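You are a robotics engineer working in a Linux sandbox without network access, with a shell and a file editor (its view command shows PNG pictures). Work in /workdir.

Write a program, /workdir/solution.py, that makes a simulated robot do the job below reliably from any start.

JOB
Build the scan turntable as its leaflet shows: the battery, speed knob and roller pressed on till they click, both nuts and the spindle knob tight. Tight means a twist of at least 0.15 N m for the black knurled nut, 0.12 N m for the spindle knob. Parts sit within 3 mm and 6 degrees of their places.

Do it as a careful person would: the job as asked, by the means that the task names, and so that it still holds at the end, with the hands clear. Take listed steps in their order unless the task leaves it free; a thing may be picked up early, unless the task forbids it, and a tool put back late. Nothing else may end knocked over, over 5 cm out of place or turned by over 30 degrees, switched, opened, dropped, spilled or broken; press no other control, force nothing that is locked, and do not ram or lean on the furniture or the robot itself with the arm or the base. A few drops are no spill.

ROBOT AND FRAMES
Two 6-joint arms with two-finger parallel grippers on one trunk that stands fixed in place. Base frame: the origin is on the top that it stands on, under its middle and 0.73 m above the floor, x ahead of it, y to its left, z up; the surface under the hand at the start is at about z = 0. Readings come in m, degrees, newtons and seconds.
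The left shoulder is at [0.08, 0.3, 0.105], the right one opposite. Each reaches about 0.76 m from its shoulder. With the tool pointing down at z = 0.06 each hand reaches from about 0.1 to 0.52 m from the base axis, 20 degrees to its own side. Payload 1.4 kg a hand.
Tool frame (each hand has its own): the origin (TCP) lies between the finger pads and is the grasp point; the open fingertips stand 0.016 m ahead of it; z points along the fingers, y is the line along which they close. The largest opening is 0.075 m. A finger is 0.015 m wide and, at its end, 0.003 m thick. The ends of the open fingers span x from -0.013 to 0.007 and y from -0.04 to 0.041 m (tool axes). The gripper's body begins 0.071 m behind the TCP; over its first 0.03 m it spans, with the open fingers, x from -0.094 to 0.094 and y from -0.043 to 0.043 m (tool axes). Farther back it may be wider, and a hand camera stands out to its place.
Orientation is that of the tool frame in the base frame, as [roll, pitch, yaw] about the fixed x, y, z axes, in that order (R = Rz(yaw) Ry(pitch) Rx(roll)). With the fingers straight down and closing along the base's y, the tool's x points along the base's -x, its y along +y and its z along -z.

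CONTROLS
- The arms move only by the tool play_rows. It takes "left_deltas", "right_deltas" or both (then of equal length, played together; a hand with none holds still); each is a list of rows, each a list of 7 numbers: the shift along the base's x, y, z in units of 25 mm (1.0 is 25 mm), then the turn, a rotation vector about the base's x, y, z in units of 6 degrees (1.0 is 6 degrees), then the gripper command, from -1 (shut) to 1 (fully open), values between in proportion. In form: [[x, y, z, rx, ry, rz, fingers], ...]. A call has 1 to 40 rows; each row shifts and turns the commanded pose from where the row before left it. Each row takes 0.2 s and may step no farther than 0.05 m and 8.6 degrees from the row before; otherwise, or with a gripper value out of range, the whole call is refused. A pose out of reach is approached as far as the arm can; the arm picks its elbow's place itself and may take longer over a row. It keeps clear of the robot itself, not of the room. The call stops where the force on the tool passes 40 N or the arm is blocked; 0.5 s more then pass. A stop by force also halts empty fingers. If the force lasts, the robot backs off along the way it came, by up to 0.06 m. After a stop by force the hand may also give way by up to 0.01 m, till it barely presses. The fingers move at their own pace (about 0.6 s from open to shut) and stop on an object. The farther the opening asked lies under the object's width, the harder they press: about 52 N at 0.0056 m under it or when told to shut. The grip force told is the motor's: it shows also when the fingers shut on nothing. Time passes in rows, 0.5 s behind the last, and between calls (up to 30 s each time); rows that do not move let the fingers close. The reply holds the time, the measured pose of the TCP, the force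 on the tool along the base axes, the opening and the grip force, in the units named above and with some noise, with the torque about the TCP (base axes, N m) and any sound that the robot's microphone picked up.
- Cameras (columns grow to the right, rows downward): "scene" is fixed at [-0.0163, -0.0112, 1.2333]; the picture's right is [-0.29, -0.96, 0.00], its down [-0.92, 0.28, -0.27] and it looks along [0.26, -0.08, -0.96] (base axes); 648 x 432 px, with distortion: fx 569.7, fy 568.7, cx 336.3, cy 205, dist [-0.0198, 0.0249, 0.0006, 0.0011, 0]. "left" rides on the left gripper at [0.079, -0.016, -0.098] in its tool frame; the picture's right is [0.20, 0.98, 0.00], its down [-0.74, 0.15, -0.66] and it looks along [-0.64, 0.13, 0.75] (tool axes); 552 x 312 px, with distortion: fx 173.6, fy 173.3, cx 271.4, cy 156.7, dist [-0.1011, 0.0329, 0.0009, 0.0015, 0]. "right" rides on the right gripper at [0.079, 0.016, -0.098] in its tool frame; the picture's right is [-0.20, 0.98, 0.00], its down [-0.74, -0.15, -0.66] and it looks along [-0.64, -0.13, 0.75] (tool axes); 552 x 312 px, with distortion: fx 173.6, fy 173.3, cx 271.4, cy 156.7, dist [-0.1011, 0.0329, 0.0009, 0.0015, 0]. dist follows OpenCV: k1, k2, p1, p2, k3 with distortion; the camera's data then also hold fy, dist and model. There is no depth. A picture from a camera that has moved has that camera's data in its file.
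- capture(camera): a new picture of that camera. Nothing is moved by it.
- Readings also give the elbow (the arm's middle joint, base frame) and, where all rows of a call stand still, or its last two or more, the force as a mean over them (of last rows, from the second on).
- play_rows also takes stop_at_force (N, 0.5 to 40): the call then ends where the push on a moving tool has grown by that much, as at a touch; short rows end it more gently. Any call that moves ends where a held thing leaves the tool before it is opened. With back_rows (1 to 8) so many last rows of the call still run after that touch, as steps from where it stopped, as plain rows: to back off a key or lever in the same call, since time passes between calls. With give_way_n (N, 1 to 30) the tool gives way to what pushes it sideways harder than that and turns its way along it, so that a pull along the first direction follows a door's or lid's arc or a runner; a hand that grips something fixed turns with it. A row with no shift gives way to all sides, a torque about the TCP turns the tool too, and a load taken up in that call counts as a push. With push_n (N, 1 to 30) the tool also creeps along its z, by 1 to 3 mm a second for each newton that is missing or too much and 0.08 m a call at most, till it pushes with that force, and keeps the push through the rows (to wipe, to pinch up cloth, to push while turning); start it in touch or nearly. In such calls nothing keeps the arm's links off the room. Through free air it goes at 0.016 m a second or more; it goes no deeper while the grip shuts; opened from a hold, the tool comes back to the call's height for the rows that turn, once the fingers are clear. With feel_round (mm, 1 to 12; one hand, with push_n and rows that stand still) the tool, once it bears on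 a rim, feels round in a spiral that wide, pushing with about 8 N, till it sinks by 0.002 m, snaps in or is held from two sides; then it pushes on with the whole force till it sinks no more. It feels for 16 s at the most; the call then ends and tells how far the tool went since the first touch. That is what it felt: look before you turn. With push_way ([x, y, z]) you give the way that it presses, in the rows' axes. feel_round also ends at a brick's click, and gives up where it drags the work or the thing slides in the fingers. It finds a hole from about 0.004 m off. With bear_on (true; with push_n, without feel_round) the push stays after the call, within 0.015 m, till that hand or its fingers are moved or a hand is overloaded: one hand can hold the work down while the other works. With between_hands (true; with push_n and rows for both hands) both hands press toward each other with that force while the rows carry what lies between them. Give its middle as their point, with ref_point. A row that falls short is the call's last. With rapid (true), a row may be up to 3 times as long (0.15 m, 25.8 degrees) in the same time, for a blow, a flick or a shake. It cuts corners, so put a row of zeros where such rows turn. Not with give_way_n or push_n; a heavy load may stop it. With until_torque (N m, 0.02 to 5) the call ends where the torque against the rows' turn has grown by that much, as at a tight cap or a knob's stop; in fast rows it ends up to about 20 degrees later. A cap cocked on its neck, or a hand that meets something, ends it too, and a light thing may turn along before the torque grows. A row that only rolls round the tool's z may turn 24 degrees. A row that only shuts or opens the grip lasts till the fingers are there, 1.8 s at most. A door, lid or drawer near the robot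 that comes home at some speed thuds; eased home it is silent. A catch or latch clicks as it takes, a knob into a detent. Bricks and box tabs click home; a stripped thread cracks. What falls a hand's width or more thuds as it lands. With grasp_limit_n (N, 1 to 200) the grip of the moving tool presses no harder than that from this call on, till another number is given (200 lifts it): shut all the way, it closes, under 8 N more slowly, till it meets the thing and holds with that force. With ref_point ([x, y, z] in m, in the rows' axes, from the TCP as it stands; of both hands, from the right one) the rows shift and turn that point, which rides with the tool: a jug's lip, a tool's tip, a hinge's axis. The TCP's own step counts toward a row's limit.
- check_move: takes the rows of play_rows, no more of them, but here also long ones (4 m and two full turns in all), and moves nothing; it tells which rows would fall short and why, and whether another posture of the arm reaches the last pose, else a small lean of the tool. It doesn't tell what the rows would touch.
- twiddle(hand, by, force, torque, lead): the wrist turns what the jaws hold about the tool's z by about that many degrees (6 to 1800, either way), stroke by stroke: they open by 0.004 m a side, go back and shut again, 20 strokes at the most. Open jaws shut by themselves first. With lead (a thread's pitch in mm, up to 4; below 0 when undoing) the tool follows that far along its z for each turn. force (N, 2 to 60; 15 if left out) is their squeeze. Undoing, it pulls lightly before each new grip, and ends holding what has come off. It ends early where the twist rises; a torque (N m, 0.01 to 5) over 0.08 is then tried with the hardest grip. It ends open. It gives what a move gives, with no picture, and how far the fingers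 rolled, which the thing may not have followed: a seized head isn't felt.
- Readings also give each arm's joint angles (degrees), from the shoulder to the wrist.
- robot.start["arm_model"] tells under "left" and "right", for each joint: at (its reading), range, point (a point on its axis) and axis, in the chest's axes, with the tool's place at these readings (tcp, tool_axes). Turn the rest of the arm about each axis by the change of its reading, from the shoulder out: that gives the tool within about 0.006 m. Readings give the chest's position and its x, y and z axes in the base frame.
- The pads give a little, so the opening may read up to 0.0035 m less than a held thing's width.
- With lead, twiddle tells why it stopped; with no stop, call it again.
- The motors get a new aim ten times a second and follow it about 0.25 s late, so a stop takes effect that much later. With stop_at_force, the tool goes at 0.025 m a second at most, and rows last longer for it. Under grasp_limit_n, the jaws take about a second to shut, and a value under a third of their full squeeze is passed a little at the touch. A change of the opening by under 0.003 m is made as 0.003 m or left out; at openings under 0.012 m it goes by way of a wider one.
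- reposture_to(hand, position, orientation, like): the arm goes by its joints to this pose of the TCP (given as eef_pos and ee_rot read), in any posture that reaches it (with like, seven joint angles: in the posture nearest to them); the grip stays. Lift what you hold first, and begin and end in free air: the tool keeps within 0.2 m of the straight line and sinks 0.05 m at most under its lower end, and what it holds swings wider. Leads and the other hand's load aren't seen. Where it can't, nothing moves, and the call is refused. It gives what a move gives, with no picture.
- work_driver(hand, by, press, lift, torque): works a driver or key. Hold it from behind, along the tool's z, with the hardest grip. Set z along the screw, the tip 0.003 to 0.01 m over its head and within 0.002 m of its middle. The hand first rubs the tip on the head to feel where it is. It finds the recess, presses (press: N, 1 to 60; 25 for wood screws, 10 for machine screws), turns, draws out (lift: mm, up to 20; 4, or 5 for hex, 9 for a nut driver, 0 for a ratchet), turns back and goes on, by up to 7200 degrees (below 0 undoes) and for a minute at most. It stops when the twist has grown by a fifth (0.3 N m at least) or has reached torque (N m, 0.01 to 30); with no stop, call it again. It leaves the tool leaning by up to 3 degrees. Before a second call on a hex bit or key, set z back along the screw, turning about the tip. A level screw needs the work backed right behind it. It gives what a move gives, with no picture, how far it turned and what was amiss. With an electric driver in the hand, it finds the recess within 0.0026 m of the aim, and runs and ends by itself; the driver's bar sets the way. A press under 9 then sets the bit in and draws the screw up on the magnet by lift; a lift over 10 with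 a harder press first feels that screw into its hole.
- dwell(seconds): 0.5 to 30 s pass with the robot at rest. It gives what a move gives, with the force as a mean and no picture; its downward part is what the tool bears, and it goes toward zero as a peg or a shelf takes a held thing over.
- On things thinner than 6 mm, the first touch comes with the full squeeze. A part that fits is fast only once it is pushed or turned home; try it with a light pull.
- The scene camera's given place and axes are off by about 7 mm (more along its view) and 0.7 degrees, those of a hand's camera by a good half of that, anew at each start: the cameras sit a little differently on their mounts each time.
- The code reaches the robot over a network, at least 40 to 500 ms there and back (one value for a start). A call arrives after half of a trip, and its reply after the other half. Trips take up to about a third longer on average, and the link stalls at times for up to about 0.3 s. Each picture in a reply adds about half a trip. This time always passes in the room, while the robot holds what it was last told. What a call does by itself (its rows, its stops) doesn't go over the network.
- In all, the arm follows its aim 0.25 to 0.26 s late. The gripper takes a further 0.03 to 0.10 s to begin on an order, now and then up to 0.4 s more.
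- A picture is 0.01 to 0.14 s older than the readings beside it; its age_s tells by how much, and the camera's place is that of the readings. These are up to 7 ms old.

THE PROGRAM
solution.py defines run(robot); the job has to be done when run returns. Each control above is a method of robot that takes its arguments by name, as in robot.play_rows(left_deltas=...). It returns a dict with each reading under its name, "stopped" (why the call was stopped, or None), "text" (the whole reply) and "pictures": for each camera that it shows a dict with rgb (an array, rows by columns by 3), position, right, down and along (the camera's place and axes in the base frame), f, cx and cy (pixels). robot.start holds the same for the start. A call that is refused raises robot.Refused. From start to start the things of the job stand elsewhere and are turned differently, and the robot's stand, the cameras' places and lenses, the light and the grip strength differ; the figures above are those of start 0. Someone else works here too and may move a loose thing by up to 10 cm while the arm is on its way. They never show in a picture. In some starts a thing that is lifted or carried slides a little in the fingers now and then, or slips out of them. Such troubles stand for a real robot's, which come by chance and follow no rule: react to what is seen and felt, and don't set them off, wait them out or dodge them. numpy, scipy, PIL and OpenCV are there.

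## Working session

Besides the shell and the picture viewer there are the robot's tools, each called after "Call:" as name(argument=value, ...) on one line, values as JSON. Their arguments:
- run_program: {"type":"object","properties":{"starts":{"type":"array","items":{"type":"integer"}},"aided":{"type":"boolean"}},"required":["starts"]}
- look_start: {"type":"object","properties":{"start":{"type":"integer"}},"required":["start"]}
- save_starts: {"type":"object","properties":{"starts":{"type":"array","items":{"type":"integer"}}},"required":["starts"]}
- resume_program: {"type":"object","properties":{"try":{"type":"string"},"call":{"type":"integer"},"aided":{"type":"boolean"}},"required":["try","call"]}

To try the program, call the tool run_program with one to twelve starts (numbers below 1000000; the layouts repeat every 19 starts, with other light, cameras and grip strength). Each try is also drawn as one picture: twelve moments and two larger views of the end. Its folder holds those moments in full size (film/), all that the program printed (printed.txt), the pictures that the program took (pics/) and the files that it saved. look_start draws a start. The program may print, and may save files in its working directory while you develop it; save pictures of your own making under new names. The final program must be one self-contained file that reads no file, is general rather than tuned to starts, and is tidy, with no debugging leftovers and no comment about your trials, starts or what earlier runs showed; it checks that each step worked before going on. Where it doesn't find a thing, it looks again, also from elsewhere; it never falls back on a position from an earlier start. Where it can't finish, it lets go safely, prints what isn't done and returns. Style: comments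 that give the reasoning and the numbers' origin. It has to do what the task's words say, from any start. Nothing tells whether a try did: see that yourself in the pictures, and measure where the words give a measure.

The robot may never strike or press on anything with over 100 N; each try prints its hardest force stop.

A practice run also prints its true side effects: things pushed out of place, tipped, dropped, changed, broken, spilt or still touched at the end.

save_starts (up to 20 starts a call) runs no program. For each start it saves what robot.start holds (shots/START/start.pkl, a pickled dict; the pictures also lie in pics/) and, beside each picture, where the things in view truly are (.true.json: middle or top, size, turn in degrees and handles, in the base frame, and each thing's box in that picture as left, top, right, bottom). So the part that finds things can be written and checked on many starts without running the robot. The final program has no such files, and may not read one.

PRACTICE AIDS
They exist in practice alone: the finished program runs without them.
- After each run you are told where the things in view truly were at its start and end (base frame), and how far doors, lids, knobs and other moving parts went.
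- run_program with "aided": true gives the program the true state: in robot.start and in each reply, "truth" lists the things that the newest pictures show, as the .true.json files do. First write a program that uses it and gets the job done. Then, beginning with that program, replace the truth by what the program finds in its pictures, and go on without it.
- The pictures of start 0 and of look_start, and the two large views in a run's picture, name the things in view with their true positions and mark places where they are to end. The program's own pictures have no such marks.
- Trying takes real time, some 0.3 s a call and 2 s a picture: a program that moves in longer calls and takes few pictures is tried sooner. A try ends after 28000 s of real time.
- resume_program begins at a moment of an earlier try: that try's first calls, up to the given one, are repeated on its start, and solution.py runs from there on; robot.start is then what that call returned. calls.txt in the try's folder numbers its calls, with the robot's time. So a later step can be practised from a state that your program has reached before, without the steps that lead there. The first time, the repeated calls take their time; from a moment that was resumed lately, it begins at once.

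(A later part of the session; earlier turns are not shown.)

```bash
cd /workdir/dev; wc -l src/*; cat src/k_job.py
```

```text
   137 src/a_head.py
   174 src/b_shapes.py
   116 src/c_kit.py
   169 src/d_view.py
   175 src/e_kin.py
   276 src/e_scan.py
   322 src/f_arm.py
    80 src/g_calib.py
   295 src/h_table.py
   182 src/i_plan.py
   379 src/j_hand.py
   409 src/k_job.py
  2714 total


# ---------------------------------------------------------------------------
# The job.
# ---------------------------------------------------------------------------

OVER_PARTS = 0.085  # With the TCP this high, the fingers pass over any loose part, wherever it is.


class Job:
    def __init__(self, robot):
        self.robot, self.arms = robot, [Arm(robot, side) for side in ('left', 'right')]
        self.table, self.done = Table(self.arms), 0
        self.hold = self.thread = None  # The part that is being carried, or else screwed down.
        self.sight = None  # The scan of the scene camera's picture before the last move, with the build in it.
        self.slipped = False  # Whether that move let a part slip.
        self.leads = []  # Where it has left a part that had fallen.
        self.scene_error = np.eye(4)  # From where the scene camera is said to be to where it is.

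    # Getting about.

    def make_way(self, arm=None):
        """Parks the arms, but for this one."""
        for other in self.arms:
            if other is not arm and not other.parked:
                self.cross(other, PARKED)

    def travel(self, arm, goal):
        """Takes an arm to these joint angles, with the other one parked."""
        self.make_way(arm)
        self.cross(arm, goal)

    def cross(self, arm, goal):
        if not arm.reaches(goal, 0):
            raise Setback(f'the {arm.side} arm cannot reach there')
        load = self.hold.load if self.hold and self.hold.arm is arm else np.zeros((0, 3))
        floor = OVER_PARTS + np.max(-load @ arm.tool[2, :3] - 0.02, initial=0)
        arm.bias = arm.bias * np.exp(-length(goal - arm.goal) / (45 * DEG))  # It holds only near where it was learnt.
        # Right beside its shoulder, the robot may not let a hand go straight up far; then it turns outward sooner.
        for plumb in np.inf, 0.1, 0.07, 0.04:
            way, lack = arm.route(self.table.terrain(arm), goal, load, floor, plumb)
            if lack > 3 * MM or plumb < 1: say('route lacks', round(lack * 1e3), plumb)  # DEV
            if lack <= 0.02 and arm.venture(way, 0.8 if len(load) else 1.0):
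                return
        raise Setback(f'the {arm.side} arm has no clear way')

    # Looking.

    def overlook(self):
        """A picture of the scene camera, with the arms out of its way."""
        self.make_way()
        view = View(self.robot.capture(camera='scene')['pictures']['scene'])
        view.pose = self.scene_error @ view.told
        return view

    def outlooks(self):
        """Pictures of the table by the hands, as each raised arm swings over it."""
        for arm in self.arms:
            for swing in 0, 25, 50:
                arm.follow(np.radians([swing, 0, 80, 85, 90, 0]), 1.0)
                yield arm.look()
            arm.follow(PARKED, 1.0)

    def locate_base(self, overview):
        for view in itertools.chain([overview], self.outlooks()):
            base = find_base(self.table.scan(view, with_build=True), Assembly(self.table.fitted))
            if base is not None:
                self.table.base = base
                return
        raise Setback('the base is nowhere to be seen')

    def vantages(self, arm, target, distances, margin):
        """Postures, in random order and above all loose parts, from which a hand looks down at a point."""
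        terrain = self.table.terrain(arm, [block((0, 600), (-700, 700), (0, 55))])
        postures, cameras = arm.vantages(terrain, target, distances, margin)
        return RANDOM.permutation(postures[unit(cameras[:, :3, 3] - target)[:, 2] > 0.5])

    def peer(self, target, earlier=()):
        """A picture of a point by the nearer hand that can see it, 35 degrees or more from earlier ones; or None."""
        for arm in sorted(self.arms, key=lambda arm: length(arm.link.points[0] - target)):
            postures = self.vantages(arm, target, (0.16, 0.2, 0.25), 0.015)
            fresh = [(joints, eye) for joints, eye in zip(postures, (arm.link.forward(postures) @ arm.mount)[:, :3, 3])
                     if all(unit(eye - target) @ unit(view.eye - target) < np.cos(35 * DEG) for view in earlier)]
            for joints, eye in fresh[:25]:
                self.make_way(arm)
                if not self.table.build.hides(target[None], eye)[0] and arm.admits(joints, arm.span):
                    try:
                        self.travel(arm, joints)
                    except Setback:  # There are other places to look at.
                        return self.recover()
                    return arm.look()

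    def calibrate(self):
        """Has each hand look at the base from the postures that tell most about the arm's errors."""
        calibration = Calibration(self.arms, self.table.base)
        for arm in self.arms:
            self.make_way(arm)
            seen = 0
            for _ in range(14):
                # Until the first pictures are in, the hand may be 2 cm from where it is reckoned.
                distances, margin = ((0.25, 0.29, 0.33), 0.03) if seen < 2 else ((0.18, 0.23, 0.29), 0.015)
                postures = self.vantages(arm, raised(self.table.base, 0.03)[:3, 3], distances, margin)[:60]
                postures = sorted(postures, key=lambda joints: -calibration.gain(arm, joints))
                self.travel(arm, next((joints for joints in postures if arm.admits(joints, arm.span)), PARKED))
                seen += calibration.learn(arm.look())
                self.table.base = calibration.base()
                if seen == 8:
                    break
            else:
                raise Setback(f'the {arm.side} hand does not recognise the base')

    def get_bearings(self):
        """Finds the base and the fixtures, and calibrates the arms and then the scene camera on the base."""
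        table, first = self.table, self.overlook()
        self.locate_base(first)
        table.chart(first)
        self.calibrate()
        view = self.overlook()
        # The scene camera's given pose is off by about 7 mm and 0.7 degrees.
        doubt = spread(8 * MM, 0.7 * DEG, arm=table.base[:3, 3] - view.eye)
        before, after = (search_fit(table.scan(v, with_build=True).view, BASE, table.base, doubt)
                         for v in (first, view))
        note('scene', match=after.match, m0=before.match, pose=after.pose, first=before.pose, base=table.base)  # DEV
        if max(before.match, after.match) > 0.42:  # Where an arm hides the base, 0.2 of its edges match by chance.
            shift = length(np.subtract(*view.project(np.array([before.pose, after.pose])[:, :3, 3])))
            if min(before.match, after.match) < 0.33 or shift > 4:
                raise Setback('the base was moved during calibration')
            self.scene_error = table.base @ inverse(after.pose)
            view.pose = self.scene_error @ view.told
        table.chart(view)

    def seek_stray(self, kind, lead):
        """Looks from three sides for a part that lies anyhow near this point; tells whether it is there."""
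        table, views = self.table, []
        while len(views) < 3 and (view := self.peer(raised(pose(lead), 8 * MM)[:3, 3], views)):
            views.append(view)
            note('peer', kind=kind, cam=view.pose, tool=view.arm.tool, w=view.arm.opening, lead=lead)  # DEV
        if not views:
            return False
        nearby = lambda thing: length(underneath(thing.shape, thing.pose) - lead) < 0.04
        table.loose = [thing for thing in table.loose if not (thing.shape is kind and thing.fallen and nearby(thing))]
        known = [thing for thing in table.loose if thing.worth > SURE or table.trusts(thing) and not nearby(thing)]
        part = find_stray(kind, [Scan(view, table.fixtures) for view in views], table.solids(known),
                          [table.build] + known, lead)
        note('found', kind=kind, pose=part.pose, gain=part.gain, quality=part.quality, known=[(t.shape, t.pose) for t in known])  # DEV
        # A dark part on the dark plate shows by its edges alone, of which 0.55 or more match.
        if part.gain + part.quality - 0.15 * sum(overlap(part, old) for old in table.mistakes if old.fallen) < 0.55:
            return False
        part.worth = SURE + part.quality
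        table.loose = [thing for thing in table.loose if thing in known or not overlap(thing, part)] + [part]
        return True

    def survey(self, kind):
        """Brings the table up to date, and hunts with the hands for a part of this kind if none shows."""
        table, view = self.table, self.overlook()
        earlier, self.sight = self.sight, table.scan(view, with_build=True)
        if Fit(self.sight.view, table.build.shape, table.base, spread(2 * MM, 0.5 * DEG)).match < 0.42:
            self.locate_base(view)
        table.take_stock(view)
        leads = self.leads + (table.leads(kind, self.sight.news(earlier), 3) if self.slipped else [])
        self.leads, self.slipped = [], False
        if any(self.seek_stray(kind, lead) for lead in leads):
            return
        for target in table.hiding_places(kind):
            if closer := self.peer(target):
                table.examine(closer, target)
        if not any(map(table.trusts, table.parts(kind))):
            known = table.solids([thing for thing in table.loose if thing.worth > SURE])
            signs = self.sight.evidence([colour for _, _, colours in skin(kind) for colour in colours], known)
            any(self.seek_stray(kind, lead) for lead in table.leads(kind, signs, 5))
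        if not table.parts(kind):
            raise Setback(f'no loose {kind.name} is to be seen')

    # Handling.

    def pick(self, move):
        arm, part, kind, table = move.arm, move.part, move.part.shape, self.table
        arm.span, rise = min(WIDEST, move.width + move.spare), headroom(kind, part.pose)
        self.travel(arm, arm.lifted(arm.link.inverse(raised(part.pose @ move.grip, rise)), OVER_PARTS))
        arm.learn()
        table.examine(arm.look(), part.pose[:3, 3])
        if part not in table.parts(kind) or part.worth < SURE:
            raise Setback(f'the {kind.name} is not where it was seen')
        terrain = table.terrain(arm, without=part if part.fallen else None)
        if not np.isfinite(tool_costs(arm, terrain, (part.pose @ move.grip)[None], arm.span, rise, 2 * MM)[0]):
            raise Setback(f'there is no room for this grip on the {kind.name}')
        arm.slide(raised(part.pose @ move.grip, rise))
        drift = np.zeros(3)
        for _ in range(3):
            drift = arm.land(raised(part.pose @ move.grip, 0.5 * MM), drift)
            # The second view comes from another side, and so mends the first one's error in depth.
            view = arm.look()
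            fit = search_fit(view, kind, part.pose, part.doubt + spread(0.5 * MM, 0.2 * DEG), table.around(part))
            note('low', kind=kind, cam=view.pose, tool=arm.tool, w=arm.opening, pose=fit.pose, guess=part.pose, match=fit.match)  # DEV
            if fit.match < 0.4:
                raise Setback(f'the {kind.name} is not between the fingers')
            off, part.pose = length(gap(fit.pose, part.pose)[:2]), fit.pose
            if off < 2 * MM:
                break
        arm.set_fingers(0)
        # The pads give by up to 3.5 mm.
        if not -4.5 * MM < arm.opening - move.width < 2.5 * MM:
            arm.set_fingers(move.width + move.spare)
            table.mistakes.append(copy.copy(part))
            raise Setback(f'the fingers did not close on the {kind.name}')
        self.hold = Hold(arm, part)
        table.loose.remove(part)
        arm.rise(15 * MM)
        if not self.hold.measure([table.build]):
            raise Setback(f'the {kind.name} is not in the fingers as it should be')

    def bring(self, place, height=0.0):
        """Takes the held part to this pose, or above it if the TCP is to be at this height."""
        arm = self.hold.arm
        self.travel(arm, arm.lifted(arm.link.inverse(place @ inverse(self.hold.grip)), height))
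        self.hold.check()

    def let_go(self):
        hold, arm, self.hold = self.hold, self.hold.arm, None
        clear = headroom(hold.kind, hold.thing.pose)
        arm.relax()
        arm.set_fingers(hold.width + 12 * MM)
        arm.rise(clear)

    def set_down(self, place):
        arm = self.hold.arm
        self.bring(raised(place, 20 * MM))
        arm.learn()
        self.hold.measure([self.table.build])
        arm.slide(raised(place, 2 * MM) @ inverse(self.hold.grip))
        for _ in range(4):
            if arm.held_up < 4 * MM:
                arm.slide(raised(arm.sent, -4 * MM))
        kind, rest = self.hold.kind, self.hold.thing.pose
        stands = lean_of(place) < 35 * DEG and carry(place, kind.hull)[:, 2].min() < 2 * MM
        self.table.loose.append(Sighting(kind, levelled(rest) if stands else rest, quality=SURE))
        self.let_go()

    def insert(self, step, turn):
        hold, table = self.hold, self.table
        for attempt, tries in enumerate((8, 16)):
            if attempt:  # The part may have shifted in the fingers.
                self.bring(raised(hold.origin, 20 * MM))
                hold.measure([table.build])
            above = lambda: raised(table.base @ table.place(step, turn), step.top - step.seat + 10 * MM)
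            # A first look from above all pins tells whether the base is still where it was.
            self.bring(above(), 0.15)
            table.sight_base(hold.arm.look(), step, hold.thing)
            self.bring(above())
            hold.arm.learn()
            insertion = Insertion(table, hold, step, turn)
            if (attempt or not insertion.in_doubt) and insertion.run(tries):
                return
        raise Setback(f'the {hold.kind.name} does not go into its place')

    def inspect(self, arm, step, turn, height):
        """Looks whether a part sits in its place, at this height: with the hand that has left it, and in
        doubt from elsewhere."""
        table = self.table
        place = lambda base: base @ levelled(table.place(step, turn), height)
        for attempt in range(3):
            view = self.peer(raised(place(table.base), step.kind.height)[:3, 3]) if attempt else arm.look()
            if not view:
                continue
            base = table.sight_base(view, step, Thing(step.kind, place(table.base)))
            others = [Thing(Assembly(table.fitted), base)]
            seated = Fit(view, step.kind, place(base), spread(0.6 * MM, 1 * DEG), others)
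            free = search_fit(view, step.kind, place(base), spread(6 * MM, 3 * DEG), others)
            note('inspect', kind=step.kind, cam=view.pose, tool=view.arm.tool, w=view.arm.opening, pose=seated.pose, off=gap(free.pose, place(base)), match=seated.match, m1=free.match, count=seated.count)  # DEV
            # A free fit may also match better by merely tilting, or sliding away along the line of sight.
            here, there = carry(np.array([place(base), free.pose]), step.kind.level * UP[None])[:, 0]
            same = length(np.cross(there - here, unit(view.eye - here))) < 2.2 * MM and there[2] < here[2] + 2 * MM
            # Where the part is missing, up to 0.55 of its edges match by chance.
            if seated.match > max(0.6, free.match - 0.12) or same and seated.match > 0.45 and free.match > 0.68:
                return True
        if free.match > 0.75 and there[2] > here[2] - 3 * MM:  # It has stuck on the way.
            table.loose.append(Sighting(step.kind, free.pose, quality=SURE + free.match))
        else:
            self.leads, self.slipped = [place(table.base)[:3, 3]], True
        return False

    def fit(self, step, turn):
        arm = self.hold.arm
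        self.insert(step, turn)
        if step.finish == 'screw':
            self.thread, self.hold = Tightening(self.table, self.hold, step, turn), None
            return self.tighten()
        self.let_go()
        if 'snap' not in arm.sounds and not self.inspect(arm, step, turn, step.seat):
            raise Setback(f'the {step.kind.name} does not sit in its place')
        self.table.fitted.append(Thing(step.kind, self.table.place(step, turn)))

    def return_to_thread(self, variety):
        """After a setback, takes a hand back over the part that was being screwed down."""
        thread = self.thread
        thread.use(*plan_twist(self.table, self.arms, thread.step, variety))
        arm, tool = thread.arm, thread.tools(0.0)
        arm.span, above = thread.hold.width + SPARE, arm.lifted(arm.link.inverse(tool), tool[2, 3] + 20 * MM)
        self.travel(arm, above)
        if not self.inspect(arm, thread.step, thread.turn, thread.place[2, 3]):
            self.thread = None
            raise Setback(f'the {thread.step.kind.name} has come off its thread')
        self.travel(arm, above)
        thread.sight()

    def tighten(self):
        thread = self.thread
        tight = thread.run()
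        self.thread, self.hold = None, thread.hold
        if not tight:
            raise Setback(f'the {thread.step.kind.name} is not on its thread')
        self.let_go()
        self.table.fitted.append(Thing(thread.step.kind, self.table.place(thread.step)))

    def put_back(self):
        """Sets the held part down where it came from.  One that had fallen is rather stood on the nearest bare spot."""
        arm, hold = self.hold.arm, self.hold
        arm.rise(hold.kind.height + 0.03)
        terrain, origin = self.table.terrain(arm), hold.origin[:3, 3]
        spots = [origin] * int(not astray(hold.origin)) + self.table.bare_spots(terrain, hold.kind, origin)
        for spot in spots:
            places = standing(*spot[:2], yaw_of(hold.origin) + YAWS * DEG)
            costs = tool_costs(arm, terrain, places @ inverse(hold.grip), hold.width + 12 * MM, 0.025)
            if costs.min() < 9:
                return self.set_down(places[np.argmin(costs)])
        self.set_down(hold.origin)

    def recover(self):
        """Sets down what is still held, and brings the hands clear."""
        if self.hold and not self.hold.lost and self.hold.returns < 3:
            self.hold.returns += 1
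            self.put_back()
        if hold := self.hold:
            self.hold, self.slipped = None, True
            if not hold.lost:  # The hand gets nowhere with it, and can only lower it onto what is beneath.
                hold.arm.rise(-self.table.terrain(hold.arm).drop(np.vstack(hold.thing.pieces)))
        for arm in self.arms:
            if not arm.parked:
                arm.relax()
                arm.set_fingers(max(arm.span, arm.opening + 10 * MM))
                arm.rise(0.03)
                self.cross(arm, PARKED)

    def persist(self, action, tries):
        """Runs an action till it gives True, with the count of the setbacks so far as its argument.  A picture
        that shows next to nothing may leave a reckoning without data; that is a setback like any other."""
        setbacks, tidy = 0, True
        for _ in range(tries):
            try:
                if not tidy:
                    self.recover()
                tidy = True
                if action(setbacks):
                    return
            except (Setback, self.robot.Refused, ValueError, IndexError, cv2.error) as setback:
                print(f'Trying anew: {setback}.')
                note('setback', text=str(setback), tb=traceback.format_exc())  # DEV
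                setbacks, tidy = setbacks + 1, False
        raise Setback('there were too many setbacks')

    def advance(self, step, setbacks):
        """Makes one move for a step; tells whether that completed it."""
        if self.thread:
            self.return_to_thread(0.4 * setbacks)
            self.tighten()
            return True
        self.survey(step.kind)
        self.make_way()
        parts = list(filter(self.table.trusts, self.table.parts(step.kind))) or self.table.parts(step.kind)[:1]
        if not (move := plan_move(self.table, self.arms, step, parts, 0.4 * setbacks)):
            self.table.disbelieve(parts)
            self.leads = [underneath(step.kind, part.pose) for part in parts if part.fallen]
            raise Setback(f'no grip takes the {step.kind.name} to its place')
        note('move', kind=step.kind, arm=move.arm.side, cost=move.cost, target=move.target, grip=move.grip, pose=move.part.pose)  # DEV
        fallen = move.part.fallen
        self.leads = [underneath(step.kind, move.part.pose)] * int(fallen)
        self.pick(move)
        self.leads = []
        if move.target is None:
            self.fit(step, move.turn)
        else:
            self.set_down(move.target)
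            self.leads = [underneath(step.kind, move.target)] * int(fallen)  # It may roll, or topple again.
        return move.target is None

    def prepare(self):
        for arm in self.arms:
            arm.follow([arm.lifted(arm.joints, 0.22), PARKED], 1.0)
        self.persist(lambda setbacks: self.get_bearings() or True, 3)

    def work(self, step):
        self.persist(lambda setbacks: self.advance(step, setbacks), 12)

    def run(self):
        try:
            self.prepare()
            for step in STEPS:
                self.work(step)
                self.done += 1
        except Setback as setback:
            print(f'Giving up: {setback}.  Not fitted:', ', '.join(step.kind.name for step in STEPS[self.done:]) + '.')
        try:
            self.persist(lambda setbacks: self.recover() or True, 6)
        except Setback:
            print('The arms could not be parked.')


def run(robot):
    Job(robot).run()
```

```bash
cd /workdir/dev; cat src/j_hand.py
```

```text
# ---------------------------------------------------------------------------
# Holding, inserting and tightening a part.
# ---------------------------------------------------------------------------

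class Hold:
    """A part between the fingers; `grip` is its pose in the tool frame.  Against the dark base the
    edges of dark parts mislead, so the grip is measured over the mat, at the part's `origin`."""

    def __init__(self, arm, part):
        self.arm, self.kind, self.width, self.origin = arm, part.shape, arm.opening, part.pose
        self.returns = 0  # How often the hand has set out to put it back.
        # The fingers have centred the part, and squared it if it has flat sides.
        self.grip = inverse(arm.tool) @ part.pose
        if astray(part.pose):
            axis = self.grip[:3, 2]
            self.grip = nudged(self.grip, np.r_[0, 0, 0, np.cross(axis, unit(axis * [1, 0, 1]))])
        if len(self.kind.grips) < len(YAWS):
            self.grip = self.grip @ standing(0, 0, wrapped(np.arctan2(-self.grip[1, 0], self.grip[1, 1]), np.pi / 2))
        self.grip[1, 3] -= carry(self.grip, self.kind.level * UP[None])[0, 1]

    @property
    def thing(self):
        return Thing(self.kind, self.arm.tool @ self.grip)

    @property
    def load(self):
        return carry(self.grip, self.kind.hull)

    @property
    def lost(self):
        return self.arm.opening < self.width - 4 * MM

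    def sight(self, view, others, margin):
        """A fit of the part, and whether it has slid: then it must fit better so, by this margin.
        One view tells a part's lean and its distance too poorly, so these are left as they were."""
        tool, guess = self.arm.tool, self.thing.pose
        doubt = spread(np.array([1.2, 0.4, 0.7]) * MM, np.array([0.4, 0.4, 0.8]) * DEG, tool[:3, :3],
                       guess[:3, 3] - carry(tool, PINCH[None])[0])
        slid = stayed = Fit(view, self.kind, guess, doubt, others)
        if stayed.match < 0.85:
            slid = search_fit(view, self.kind, guess, doubt + spread(4 * MM * UP, 0), others)
        note('held', kind=self.kind, cam=view.pose, tool=tool, w=self.arm.opening, pose=stayed.pose, slid=slid.pose, guess=guess, m0=stayed.match, match=slid.match)  # DEV
        apart = length(np.subtract(*view.project(np.array([slid.pose, stayed.pose])[:, :3, 3])))
        return (slid, True) if slid.match > stayed.match + margin and apart > 1.5 else (stayed, False)

    def measure(self, others):
        """Measures how the part sits in the fingers now; tells whether it was recognised, or is hidden by them."""
        fit, _ = self.sight(self.arm.look(), others, 0.1)
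        self.check()
        if fit.match > 0.3:
            self.grip = inverse(self.arm.tool) @ fit.pose
        return fit.match > 0.3 or fit.count < 15

    def swung(self, angles):
        """A peg's grip, once it has swung by these angles about its ball."""
        ball = carry(self.grip, PEG.solids[-1].middle[None])[0]
        return pose(ball, about(1, angles)) @ pose(-ball) @ self.grip

    def swing(self, view):
        """The least such swing that explains where a picture shows the peg's blue; the ball may hide all of it.
        The stem's tone has 0.35 to 0.8 more blue than red, and no other near it more than 0.05."""
        scan, angles, scores = Scan(view), np.arange(-45, 46) * DEG, []
        blue = np.clip(scan.tones[..., 2] - scan.tones[..., 1] - 0.2, -0.2, 0.2) * (view.blind == 0)
        for grip in self.swung(angles):
            tones, cover, low = scan.draw(PEG, self.arm.tool @ grip)
            stem = np.maximum(tones[..., 2] - tones[..., 1], 0)
            scores.append(np.sum(stem * scan.window(blue, low, low + cover.shape[::-1])))
        return angles[np.argmax(scores - 2 * np.abs(angles))]

    def check(self):
        if self.lost:
            raise Setback(f'the {self.kind.name} slipped out')


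class Insertion:
    """Brings a held part from above its place into it.

    The fits are tighter than the arm is exact, the pins have flat tops, and friction stops the arm
    from sliding under load.  So the part is set on lightly, and lifted and set on elsewhere if it
    did not go in.  `errors` are guesses of how far the part truly is from where it is reckoned; each
    miss makes some of them less likely, and the next try goes where most of the rest agree."""

    def __init__(self, table, hold, step, turn):
        self.table, self.hold, self.arm, self.step, self.turn = table, hold, hold.arm, step, turn
        self.drift = np.zeros(3)  # How far the part lands from where it is sent.
        self.swings = step.kind is PEG  # It is held by its ball, and swings about that if pushed hard or rocked.
        # 4.5 N are enough to be sure of a touch, and 5.5 mm to be sure that the part has gone in.
        self.push = 7 * MM if self.swings else max(4.5 * self.arm.softness(hold.thing.pose[:3, 3]), 5.5 * MM)
        self.arm.sounds = ''
        self.arm.dip(self.arm.sent, 8 * MM)  # So the joints' backlash is taken up as it will be in each try.
        view = self.arm.look()
        _, self.in_doubt = hold.sight(view, [table.build], 0.2)
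        self.first_swing = hold.swing(view) if self.swings else 0.0  # Only the picture's own error, as yet.
        self.sight_seat(view)
        # A single camera is least sure along its line of sight; some guesses are wild ones.
        sight = unit(self.seat[:3, :3].T @ (view.eye - hold.thing.pose[:3, 3]))
        draws = RANDOM.normal(size=(6000, 4)) * RANDOM.choice([1, 1, 1, 2, 3], (6000, 1))
        self.errors = np.array([0.8, 0.8, 0.7]) * MM * draws[:, :3] + 1 * MM * draws[:, 3:] * sight
        self.odds = np.full(len(draws), 1 / len(draws))

    def sight_seat(self, view):
        self.seat = self.table.sight_base(view, self.step, self.hold.thing) @ self.table.place(self.step, self.turn)
        tool = self.tool_for(np.zeros(2), self.step.seat)
        joints = self.arm.link.inverse(np.array([tool, self.tool_for(np.zeros(2), self.step.top + 5 * MM)]))
        if not np.all(self.arm.reaches(joints, 0)) or self.arm.clearances(
                self.table.terrain(self.arm), joints[0], self.arm.opening).min() < -1.5 * MM:
            raise Setback(f'the {self.hold.kind.name} cannot be fitted as it is held')

    def tool_for(self, spot, height, lean=np.zeros(3)):
        """The tool's pose that sets the part's foot this far off the seat's middle and above the table."""
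        return self.seat @ pose(np.r_[spot, height - self.step.seat] - self.drift, turn(lean)) @ inverse(self.hold.grip)

    def where(self):
        """The foot's offset from the seat's middle, and its height above the table, as reckoned."""
        return (inverse(self.seat) @ self.hold.thing.pose)[:3, 3] + self.step.seat * UP

    @property
    def height(self):
        return self.where()[2] + self.odds @ self.errors[:, 2]

    @property
    def clicked(self):
        return 'snap' in self.arm.sounds

    def peck(self, spot, depth, trust):
        """Lifts the part and lowers it at a spot; gives how far from there it came to rest."""
        self.arm.dip(self.tool_for(spot, depth), self.step.top + 8 * MM + max(0.0, self.drift[2]) - depth)
        miss = self.where() - np.r_[spot, depth]
        self.drift = np.clip(self.drift + np.multiply(trust, miss), -15 * MM, 15 * MM)
        note('peck', spot=spot, at=self.where(), h=self.height, F=self.arm.force, up=miss[2], depth=depth, drift=self.drift)  # DEV
        self.hold.check()
        return miss

    def chances(self, spots, play):
        """For each spot and each guess, the chance that the part goes in there."""
        return 0.9 / (1 + (length(spots[..., None, :] + self.errors[:, :2]) / play) ** 4)

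    def best_spot(self):
        spots = -RANDOM.choice(self.errors[:, :2], 200, p=self.odds)
        return spots[np.argmax(self.chances(spots, self.step.play + 0.3 * MM) @ self.odds)]

    def missed(self, at):
        """Most misses end on the rim, and so tell the error in height; near ones may wedge a little lower."""
        below = self.step.rim - at[2] - self.errors[:, 2]
        near = 0.6 * self.chances(at[:2], self.step.play + 1 * MM)
        on_rim, wedged = np.exp(-0.5 * (below / (0.45 * MM)) ** 2), np.abs(below - 1.7 * MM) < 1.7 * MM
        ending = (1 - near) * on_rim + 0.3 * near * wedged
        self.odds *= (1 - self.chances(at[:2], self.step.play)) * (ending + 0.02)
        self.odds /= self.odds.sum()

    def rock(self, spot):
        """Wobbles the part under the push, to free it where it has wedged."""
        depth = self.where()[2] - self.push
        ways = [np.array([np.cos(a), np.sin(a)]) for a in np.arange(9) * np.pi / 4]
        tools = [self.tool_for(spot + 1.5 * MM * way, depth, 2 * DEG * np.array([-way[1], way[0], 0])) for way in ways]
        self.arm.slide(*tools, self.tool_for(spot, depth))

    def sink(self, goal):
        """Lowers a part that has gone in to this height."""
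        spot, rocks = self.where()[:2], 0
        for _ in range(14):
            if self.arm.held_up - self.drift[2] < 0.6 * self.push:
                self.arm.slide(self.tool_for(spot, self.where()[2] - 1.2 * self.push), step=4 * MM)
            elif self.height > goal + 1.5 * MM and rocks < 3 and not self.clicked:
                self.rock(spot)
                rocks += 1
            else:
                break
            note('sink', at=self.where(), h=self.height, F=self.arm.force, up=self.arm.held_up, rocks=rocks)  # DEV

    def press_with(self, *forces):
        for force in forces:
            if not self.clicked:
                self.arm.push(self.hold.thing.pose[:3, 3], force)
                note('press', at=self.where(), h=self.height, F=self.arm.force, up=self.arm.held_up, snap=self.clicked)  # DEV
        self.arm.relax()

    def press(self):
        """Presses till the catch clicks.  The catches take some 16 N, but a part that is held a little askew
        binds, and from 25 N on the fingers slide.  Then it is let go, and pressed on its top with shut fingers."""
        arm, hold = self.arm, self.hold
        self.press_with(15, 20, 24)
        if not self.clicked:
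            tool, clear, span = arm.tool, headroom(hold.kind, hold.thing.pose), hold.width + 12 * MM
            arm.set_fingers(span)
            arm.rise(clear)
            arm.set_fingers(0)
            arm.dip(raised(tool, clear - 15 * MM), 10 * MM)
            self.press_with(15, 22, 28, 34)
            arm.rise(15 * MM)
            if not self.clicked:
                arm.set_fingers(span)
                arm.land(tool, np.zeros(3))
                arm.set_fingers(0)
        return self.clicked

    def square_platter(self):
        """The platter turns a little as a peg goes in; the peg leads it back to how the leaflet shows it.  Tells
        whether the peg is in its boss at all: beside it, it would stand just as low, but 11 mm or more off."""
        arm, platter = self.arm, self.table.host(self.step)
        arm.relax()
        for enough in np.arange(0.7, 1.85, 0.1) * DEG:  # The joints stick and slip; a degree is 0.8 mm at the pegs.
            base = self.table.sight_base(arm.look(), self.step, self.hold.thing)
            self.seat = base @ self.table.place(self.step, self.turn)
            off = wrapped(yaw_of(platter.pose), PLATTER.period * DEG)
            note('square', off=off, at=self.where())  # DEV
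            if length(self.where()[:2]) > 8 * MM:
                return False
            if abs(off) < enough:
                break
            turns = standing(0, 0, [0, -np.clip(off, -15 * DEG, 15 * DEG)])
            here, there = (base @ platter.pose @ turns @ standing(*self.step.at))[:, :3, 3]
            arm.slide(shifted(arm.sent, there - here), step=1 * MM)
        return True

    def finish(self):
        """Takes a part home that has gone in; tells whether it got there.  Fingertips that land beside
        it may hold it up a little, and then it slides home when let go."""
        step = self.step
        if step.finish != 'click':
            self.sink(step.seat)
            home = self.height < step.seat + min(0.35 * (step.rim - step.seat), 6 * MM)
            return home and (step.host is not PLATTER or self.square_platter())
        if not self.clicked:
            self.sink(step.seat + 3 * MM)
        return self.clicked or self.press()

    def feel_rim(self):
        """The height that the part is reckoned at when set on well off the middle.  On one side it may slip off."""
        across, rests = 5.5 * MM * (self.seat[:3, :3].T @ self.arm.tool[:3, 1])[:2], []
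        for side in 1, -1:
            self.peck(side * across, self.step.rim - self.push, (0.3, 0.3, 0))
            rests.append(self.where())
        highest = max(rests, key=lambda rest: rest[2])
        self.missed(highest)
        return highest[2]

    def look_again(self):
        """A peg's miss may have turned the platter, or swung the peg.  Such swings are told to 2 degrees."""
        self.peck(np.zeros(2), self.step.top + 8 * MM, 0)
        view = self.arm.look()
        swing = self.hold.swing(view) - self.first_swing
        note('swing', swing=swing, first=self.first_swing)  # DEV
        if abs(swing) > 2.5 * DEG:
            self.hold.grip, self.odds[:] = self.hold.swung(swing), self.odds.mean()
        self.sight_seat(view)

    def run(self, tries):
        """Tells whether the part went in; if not, it is left in the air."""
        step, jams = self.step, 0
        for _ in range(3):  # In the air, to learn the drift.
            if length(self.peck(np.zeros(2), step.top + 5 * MM, 0.8)) < 3.5 * MM:
                break
        felt = self.feel_rim() if step.lead else 0.0  # So short a way in can only be told from that.
        for _ in range(tries):
            self.peck(self.best_spot(), step.rim - self.push, (0.35, 0.35, 0))
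            rest = self.where()
            felt = max(felt, rest[2])
            if not step.lead and not self.swings and 1.2 * MM < step.rim - self.height < 3.5 * MM:
                self.rock(rest[:2])
                note('rock', at=self.where(), h=self.height, F=self.arm.force, up=self.arm.held_up, rocks=0)  # DEV
            entered = rest[2] < felt - 0.55 * step.lead if step.lead else self.height < step.rim - 3.5 * MM
            if not entered and not self.clicked:
                self.missed(rest)
            elif step.finish == 'screw' or self.finish():
                return True
            else:
                self.missed(rest)
                if (jams := jams + 1) == 2:
                    break
            if self.swings:
                self.look_again()
        self.arm.slide(raised(self.arm.sent, self.arm.held_up + step.top + 12 * MM - self.where()[2]))
        return False


class Tightening:
    """Screws down a part that sits on its thread, by strokes about the thread's axis.  The tool
    mostly leans, so the robot's own twiddling, which turns about the tool's axis, would not do."""

    PITCH = 1 * MM
    TIGHT = 0.27  # N m: well over the 0.15 asked for, as friction adds up to 0.1 to the reading.
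    PRESS = 8     # N: by its weight alone the base holds only 0.3 N m before it turns along.

    def __init__(self, table, hold, step, turn):
        self.table, self.hold, self.step = table, hold, step
        self.base = table.sight_base(hold.arm.look(), step, hold.thing)
        self.top, self.turned = (inverse(self.base) @ hold.thing.pose)[2, 3], 0.0
        self.use(hold.arm, inverse(hold.grip), turn)

    def use(self, arm, grip, turn=0.0):
        """Lays out the strokes for an arm and a grip."""
        self.arm = self.hold.arm = arm
        self.hold.grip, self.turn, self.drift = inverse(grip), turn, np.zeros(3)
        self.angles = self.span()
        if len(self.angles) < 7:
            raise Setback(f'there is no room to turn the {self.hold.kind.name}')

    @property
    def place(self):
        """The part's pose on the base, sunk by its turns so far; the threads are 6 to 7 mm long."""
        return levelled(self.table.place(self.step, self.turn),
                        self.top - min(self.PITCH * self.turned / (2 * np.pi), 7 * MM))

    @property
    def axis(self):
        return (self.base @ self.place)[:3, 3]

    @property
    def angle(self):
        return yaw_of(inverse(self.base @ self.place) @ self.hold.thing.pose)

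    def tools(self, angles):
        """The tool's poses that turn the part by these angles from how it was set on."""
        return self.base @ self.place @ standing(0, 0, angles) @ inverse(self.hold.grip)

    def sight(self):
        self.base = self.table.sight_base(self.arm.look(), self.step, Thing(self.hold.kind, self.base @ self.place))

    def span(self):
        """The angles of the longest stroke that the arm and the room allow."""
        angles = np.arange(70, -76, -5) * DEG
        tools = raised(self.tools(angles), self.step.seat - self.top)
        fine = np.isfinite(tool_costs(self.arm, self.table.terrain(self.arm), tools, self.hold.width + SPARE,
                                      self.top - self.step.seat + 12 * MM, 1 * MM))
        middle = np.argmin(np.abs(angles))
        return angles[middle + 1 - np.logical_and.accumulate(fine[middle::-1]).sum():
                      middle + np.logical_and.accumulate(fine[middle:]).sum()]

    def wring(self, angles, pace, **options):
        """Presses the part down and turns it through these angles; tells whether the twist ended that."""
        arm, start = self.arm, self.angle
        arm.push(self.axis, self.PRESS)
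        stop = arm.attempt(arm.pressing(arm.link.inverse(self.tools(angles)), self.axis, self.PRESS), pace, **options)
        self.turned += max(0.0, start - self.angle)
        note('stroke', stop=stop, T=arm.torque[2], F=arm.force, reached=self.angle, at=(inverse(self.base @ self.table.place(self.step)) @ self.hold.thing.pose)[:3, 3], w=arm.opening)  # DEV
        if stop and 'torque' not in stop:
            raise Setback(stop)
        return bool(stop)

    def stroke(self):
        """Tells whether the part got tight.  A stop by the twist slackens the arm, so the twist is then
        measured at rest, 7 degrees farther on; it grows by 0.012 N m a degree."""
        for _ in range(6):
            ahead = self.angles[:-1][self.angles[:-1] < self.angle - 2 * DEG]
            if not len(ahead) or not self.wring(ahead, 0.8, until_torque=0.3):
                break
            self.wring(np.full(4, self.angle - 7 * DEG), 0.3)
            if self.arm.torque[2] > self.TIGHT:
                return True
        return False

    def take_anew(self, look):
        """Lets go, turns the hand back and grips again; tells whether the part was there."""
        arm, hold, here = self.arm, self.hold, self.angle
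        arm.relax()
        arm.span = hold.width + SPARE
        back = np.r_[here, self.angles[self.angles > here][::-1]]
        arm.follow([arm.goal] * 2
                   + [*arm.link.inverse(raised(self.tools(back), np.linspace(0, 6 * MM, len(back))))], 0.8)
        if look:
            self.sight()
        self.drift = arm.land(self.tools(self.angles[0]), self.drift)
        arm.set_fingers(0)
        return abs(arm.opening - hold.width) < 1.5 * MM

    def run(self):
        """Tells whether the part got tight.  If not, it is not on its thread."""
        holding = self.arm.span == 0
        for count in itertools.count():
            if holding and self.stroke():
                return True
            if self.turned > 12 * 2 * np.pi or count > 200:  # The threads have about six turns.
                return False
            holding = self.take_anew(count % 5 == 4) or self.take_anew(True)
            if not holding:
                raise Setback(f'the fingers do not close well on the {self.hold.kind.name}')
```

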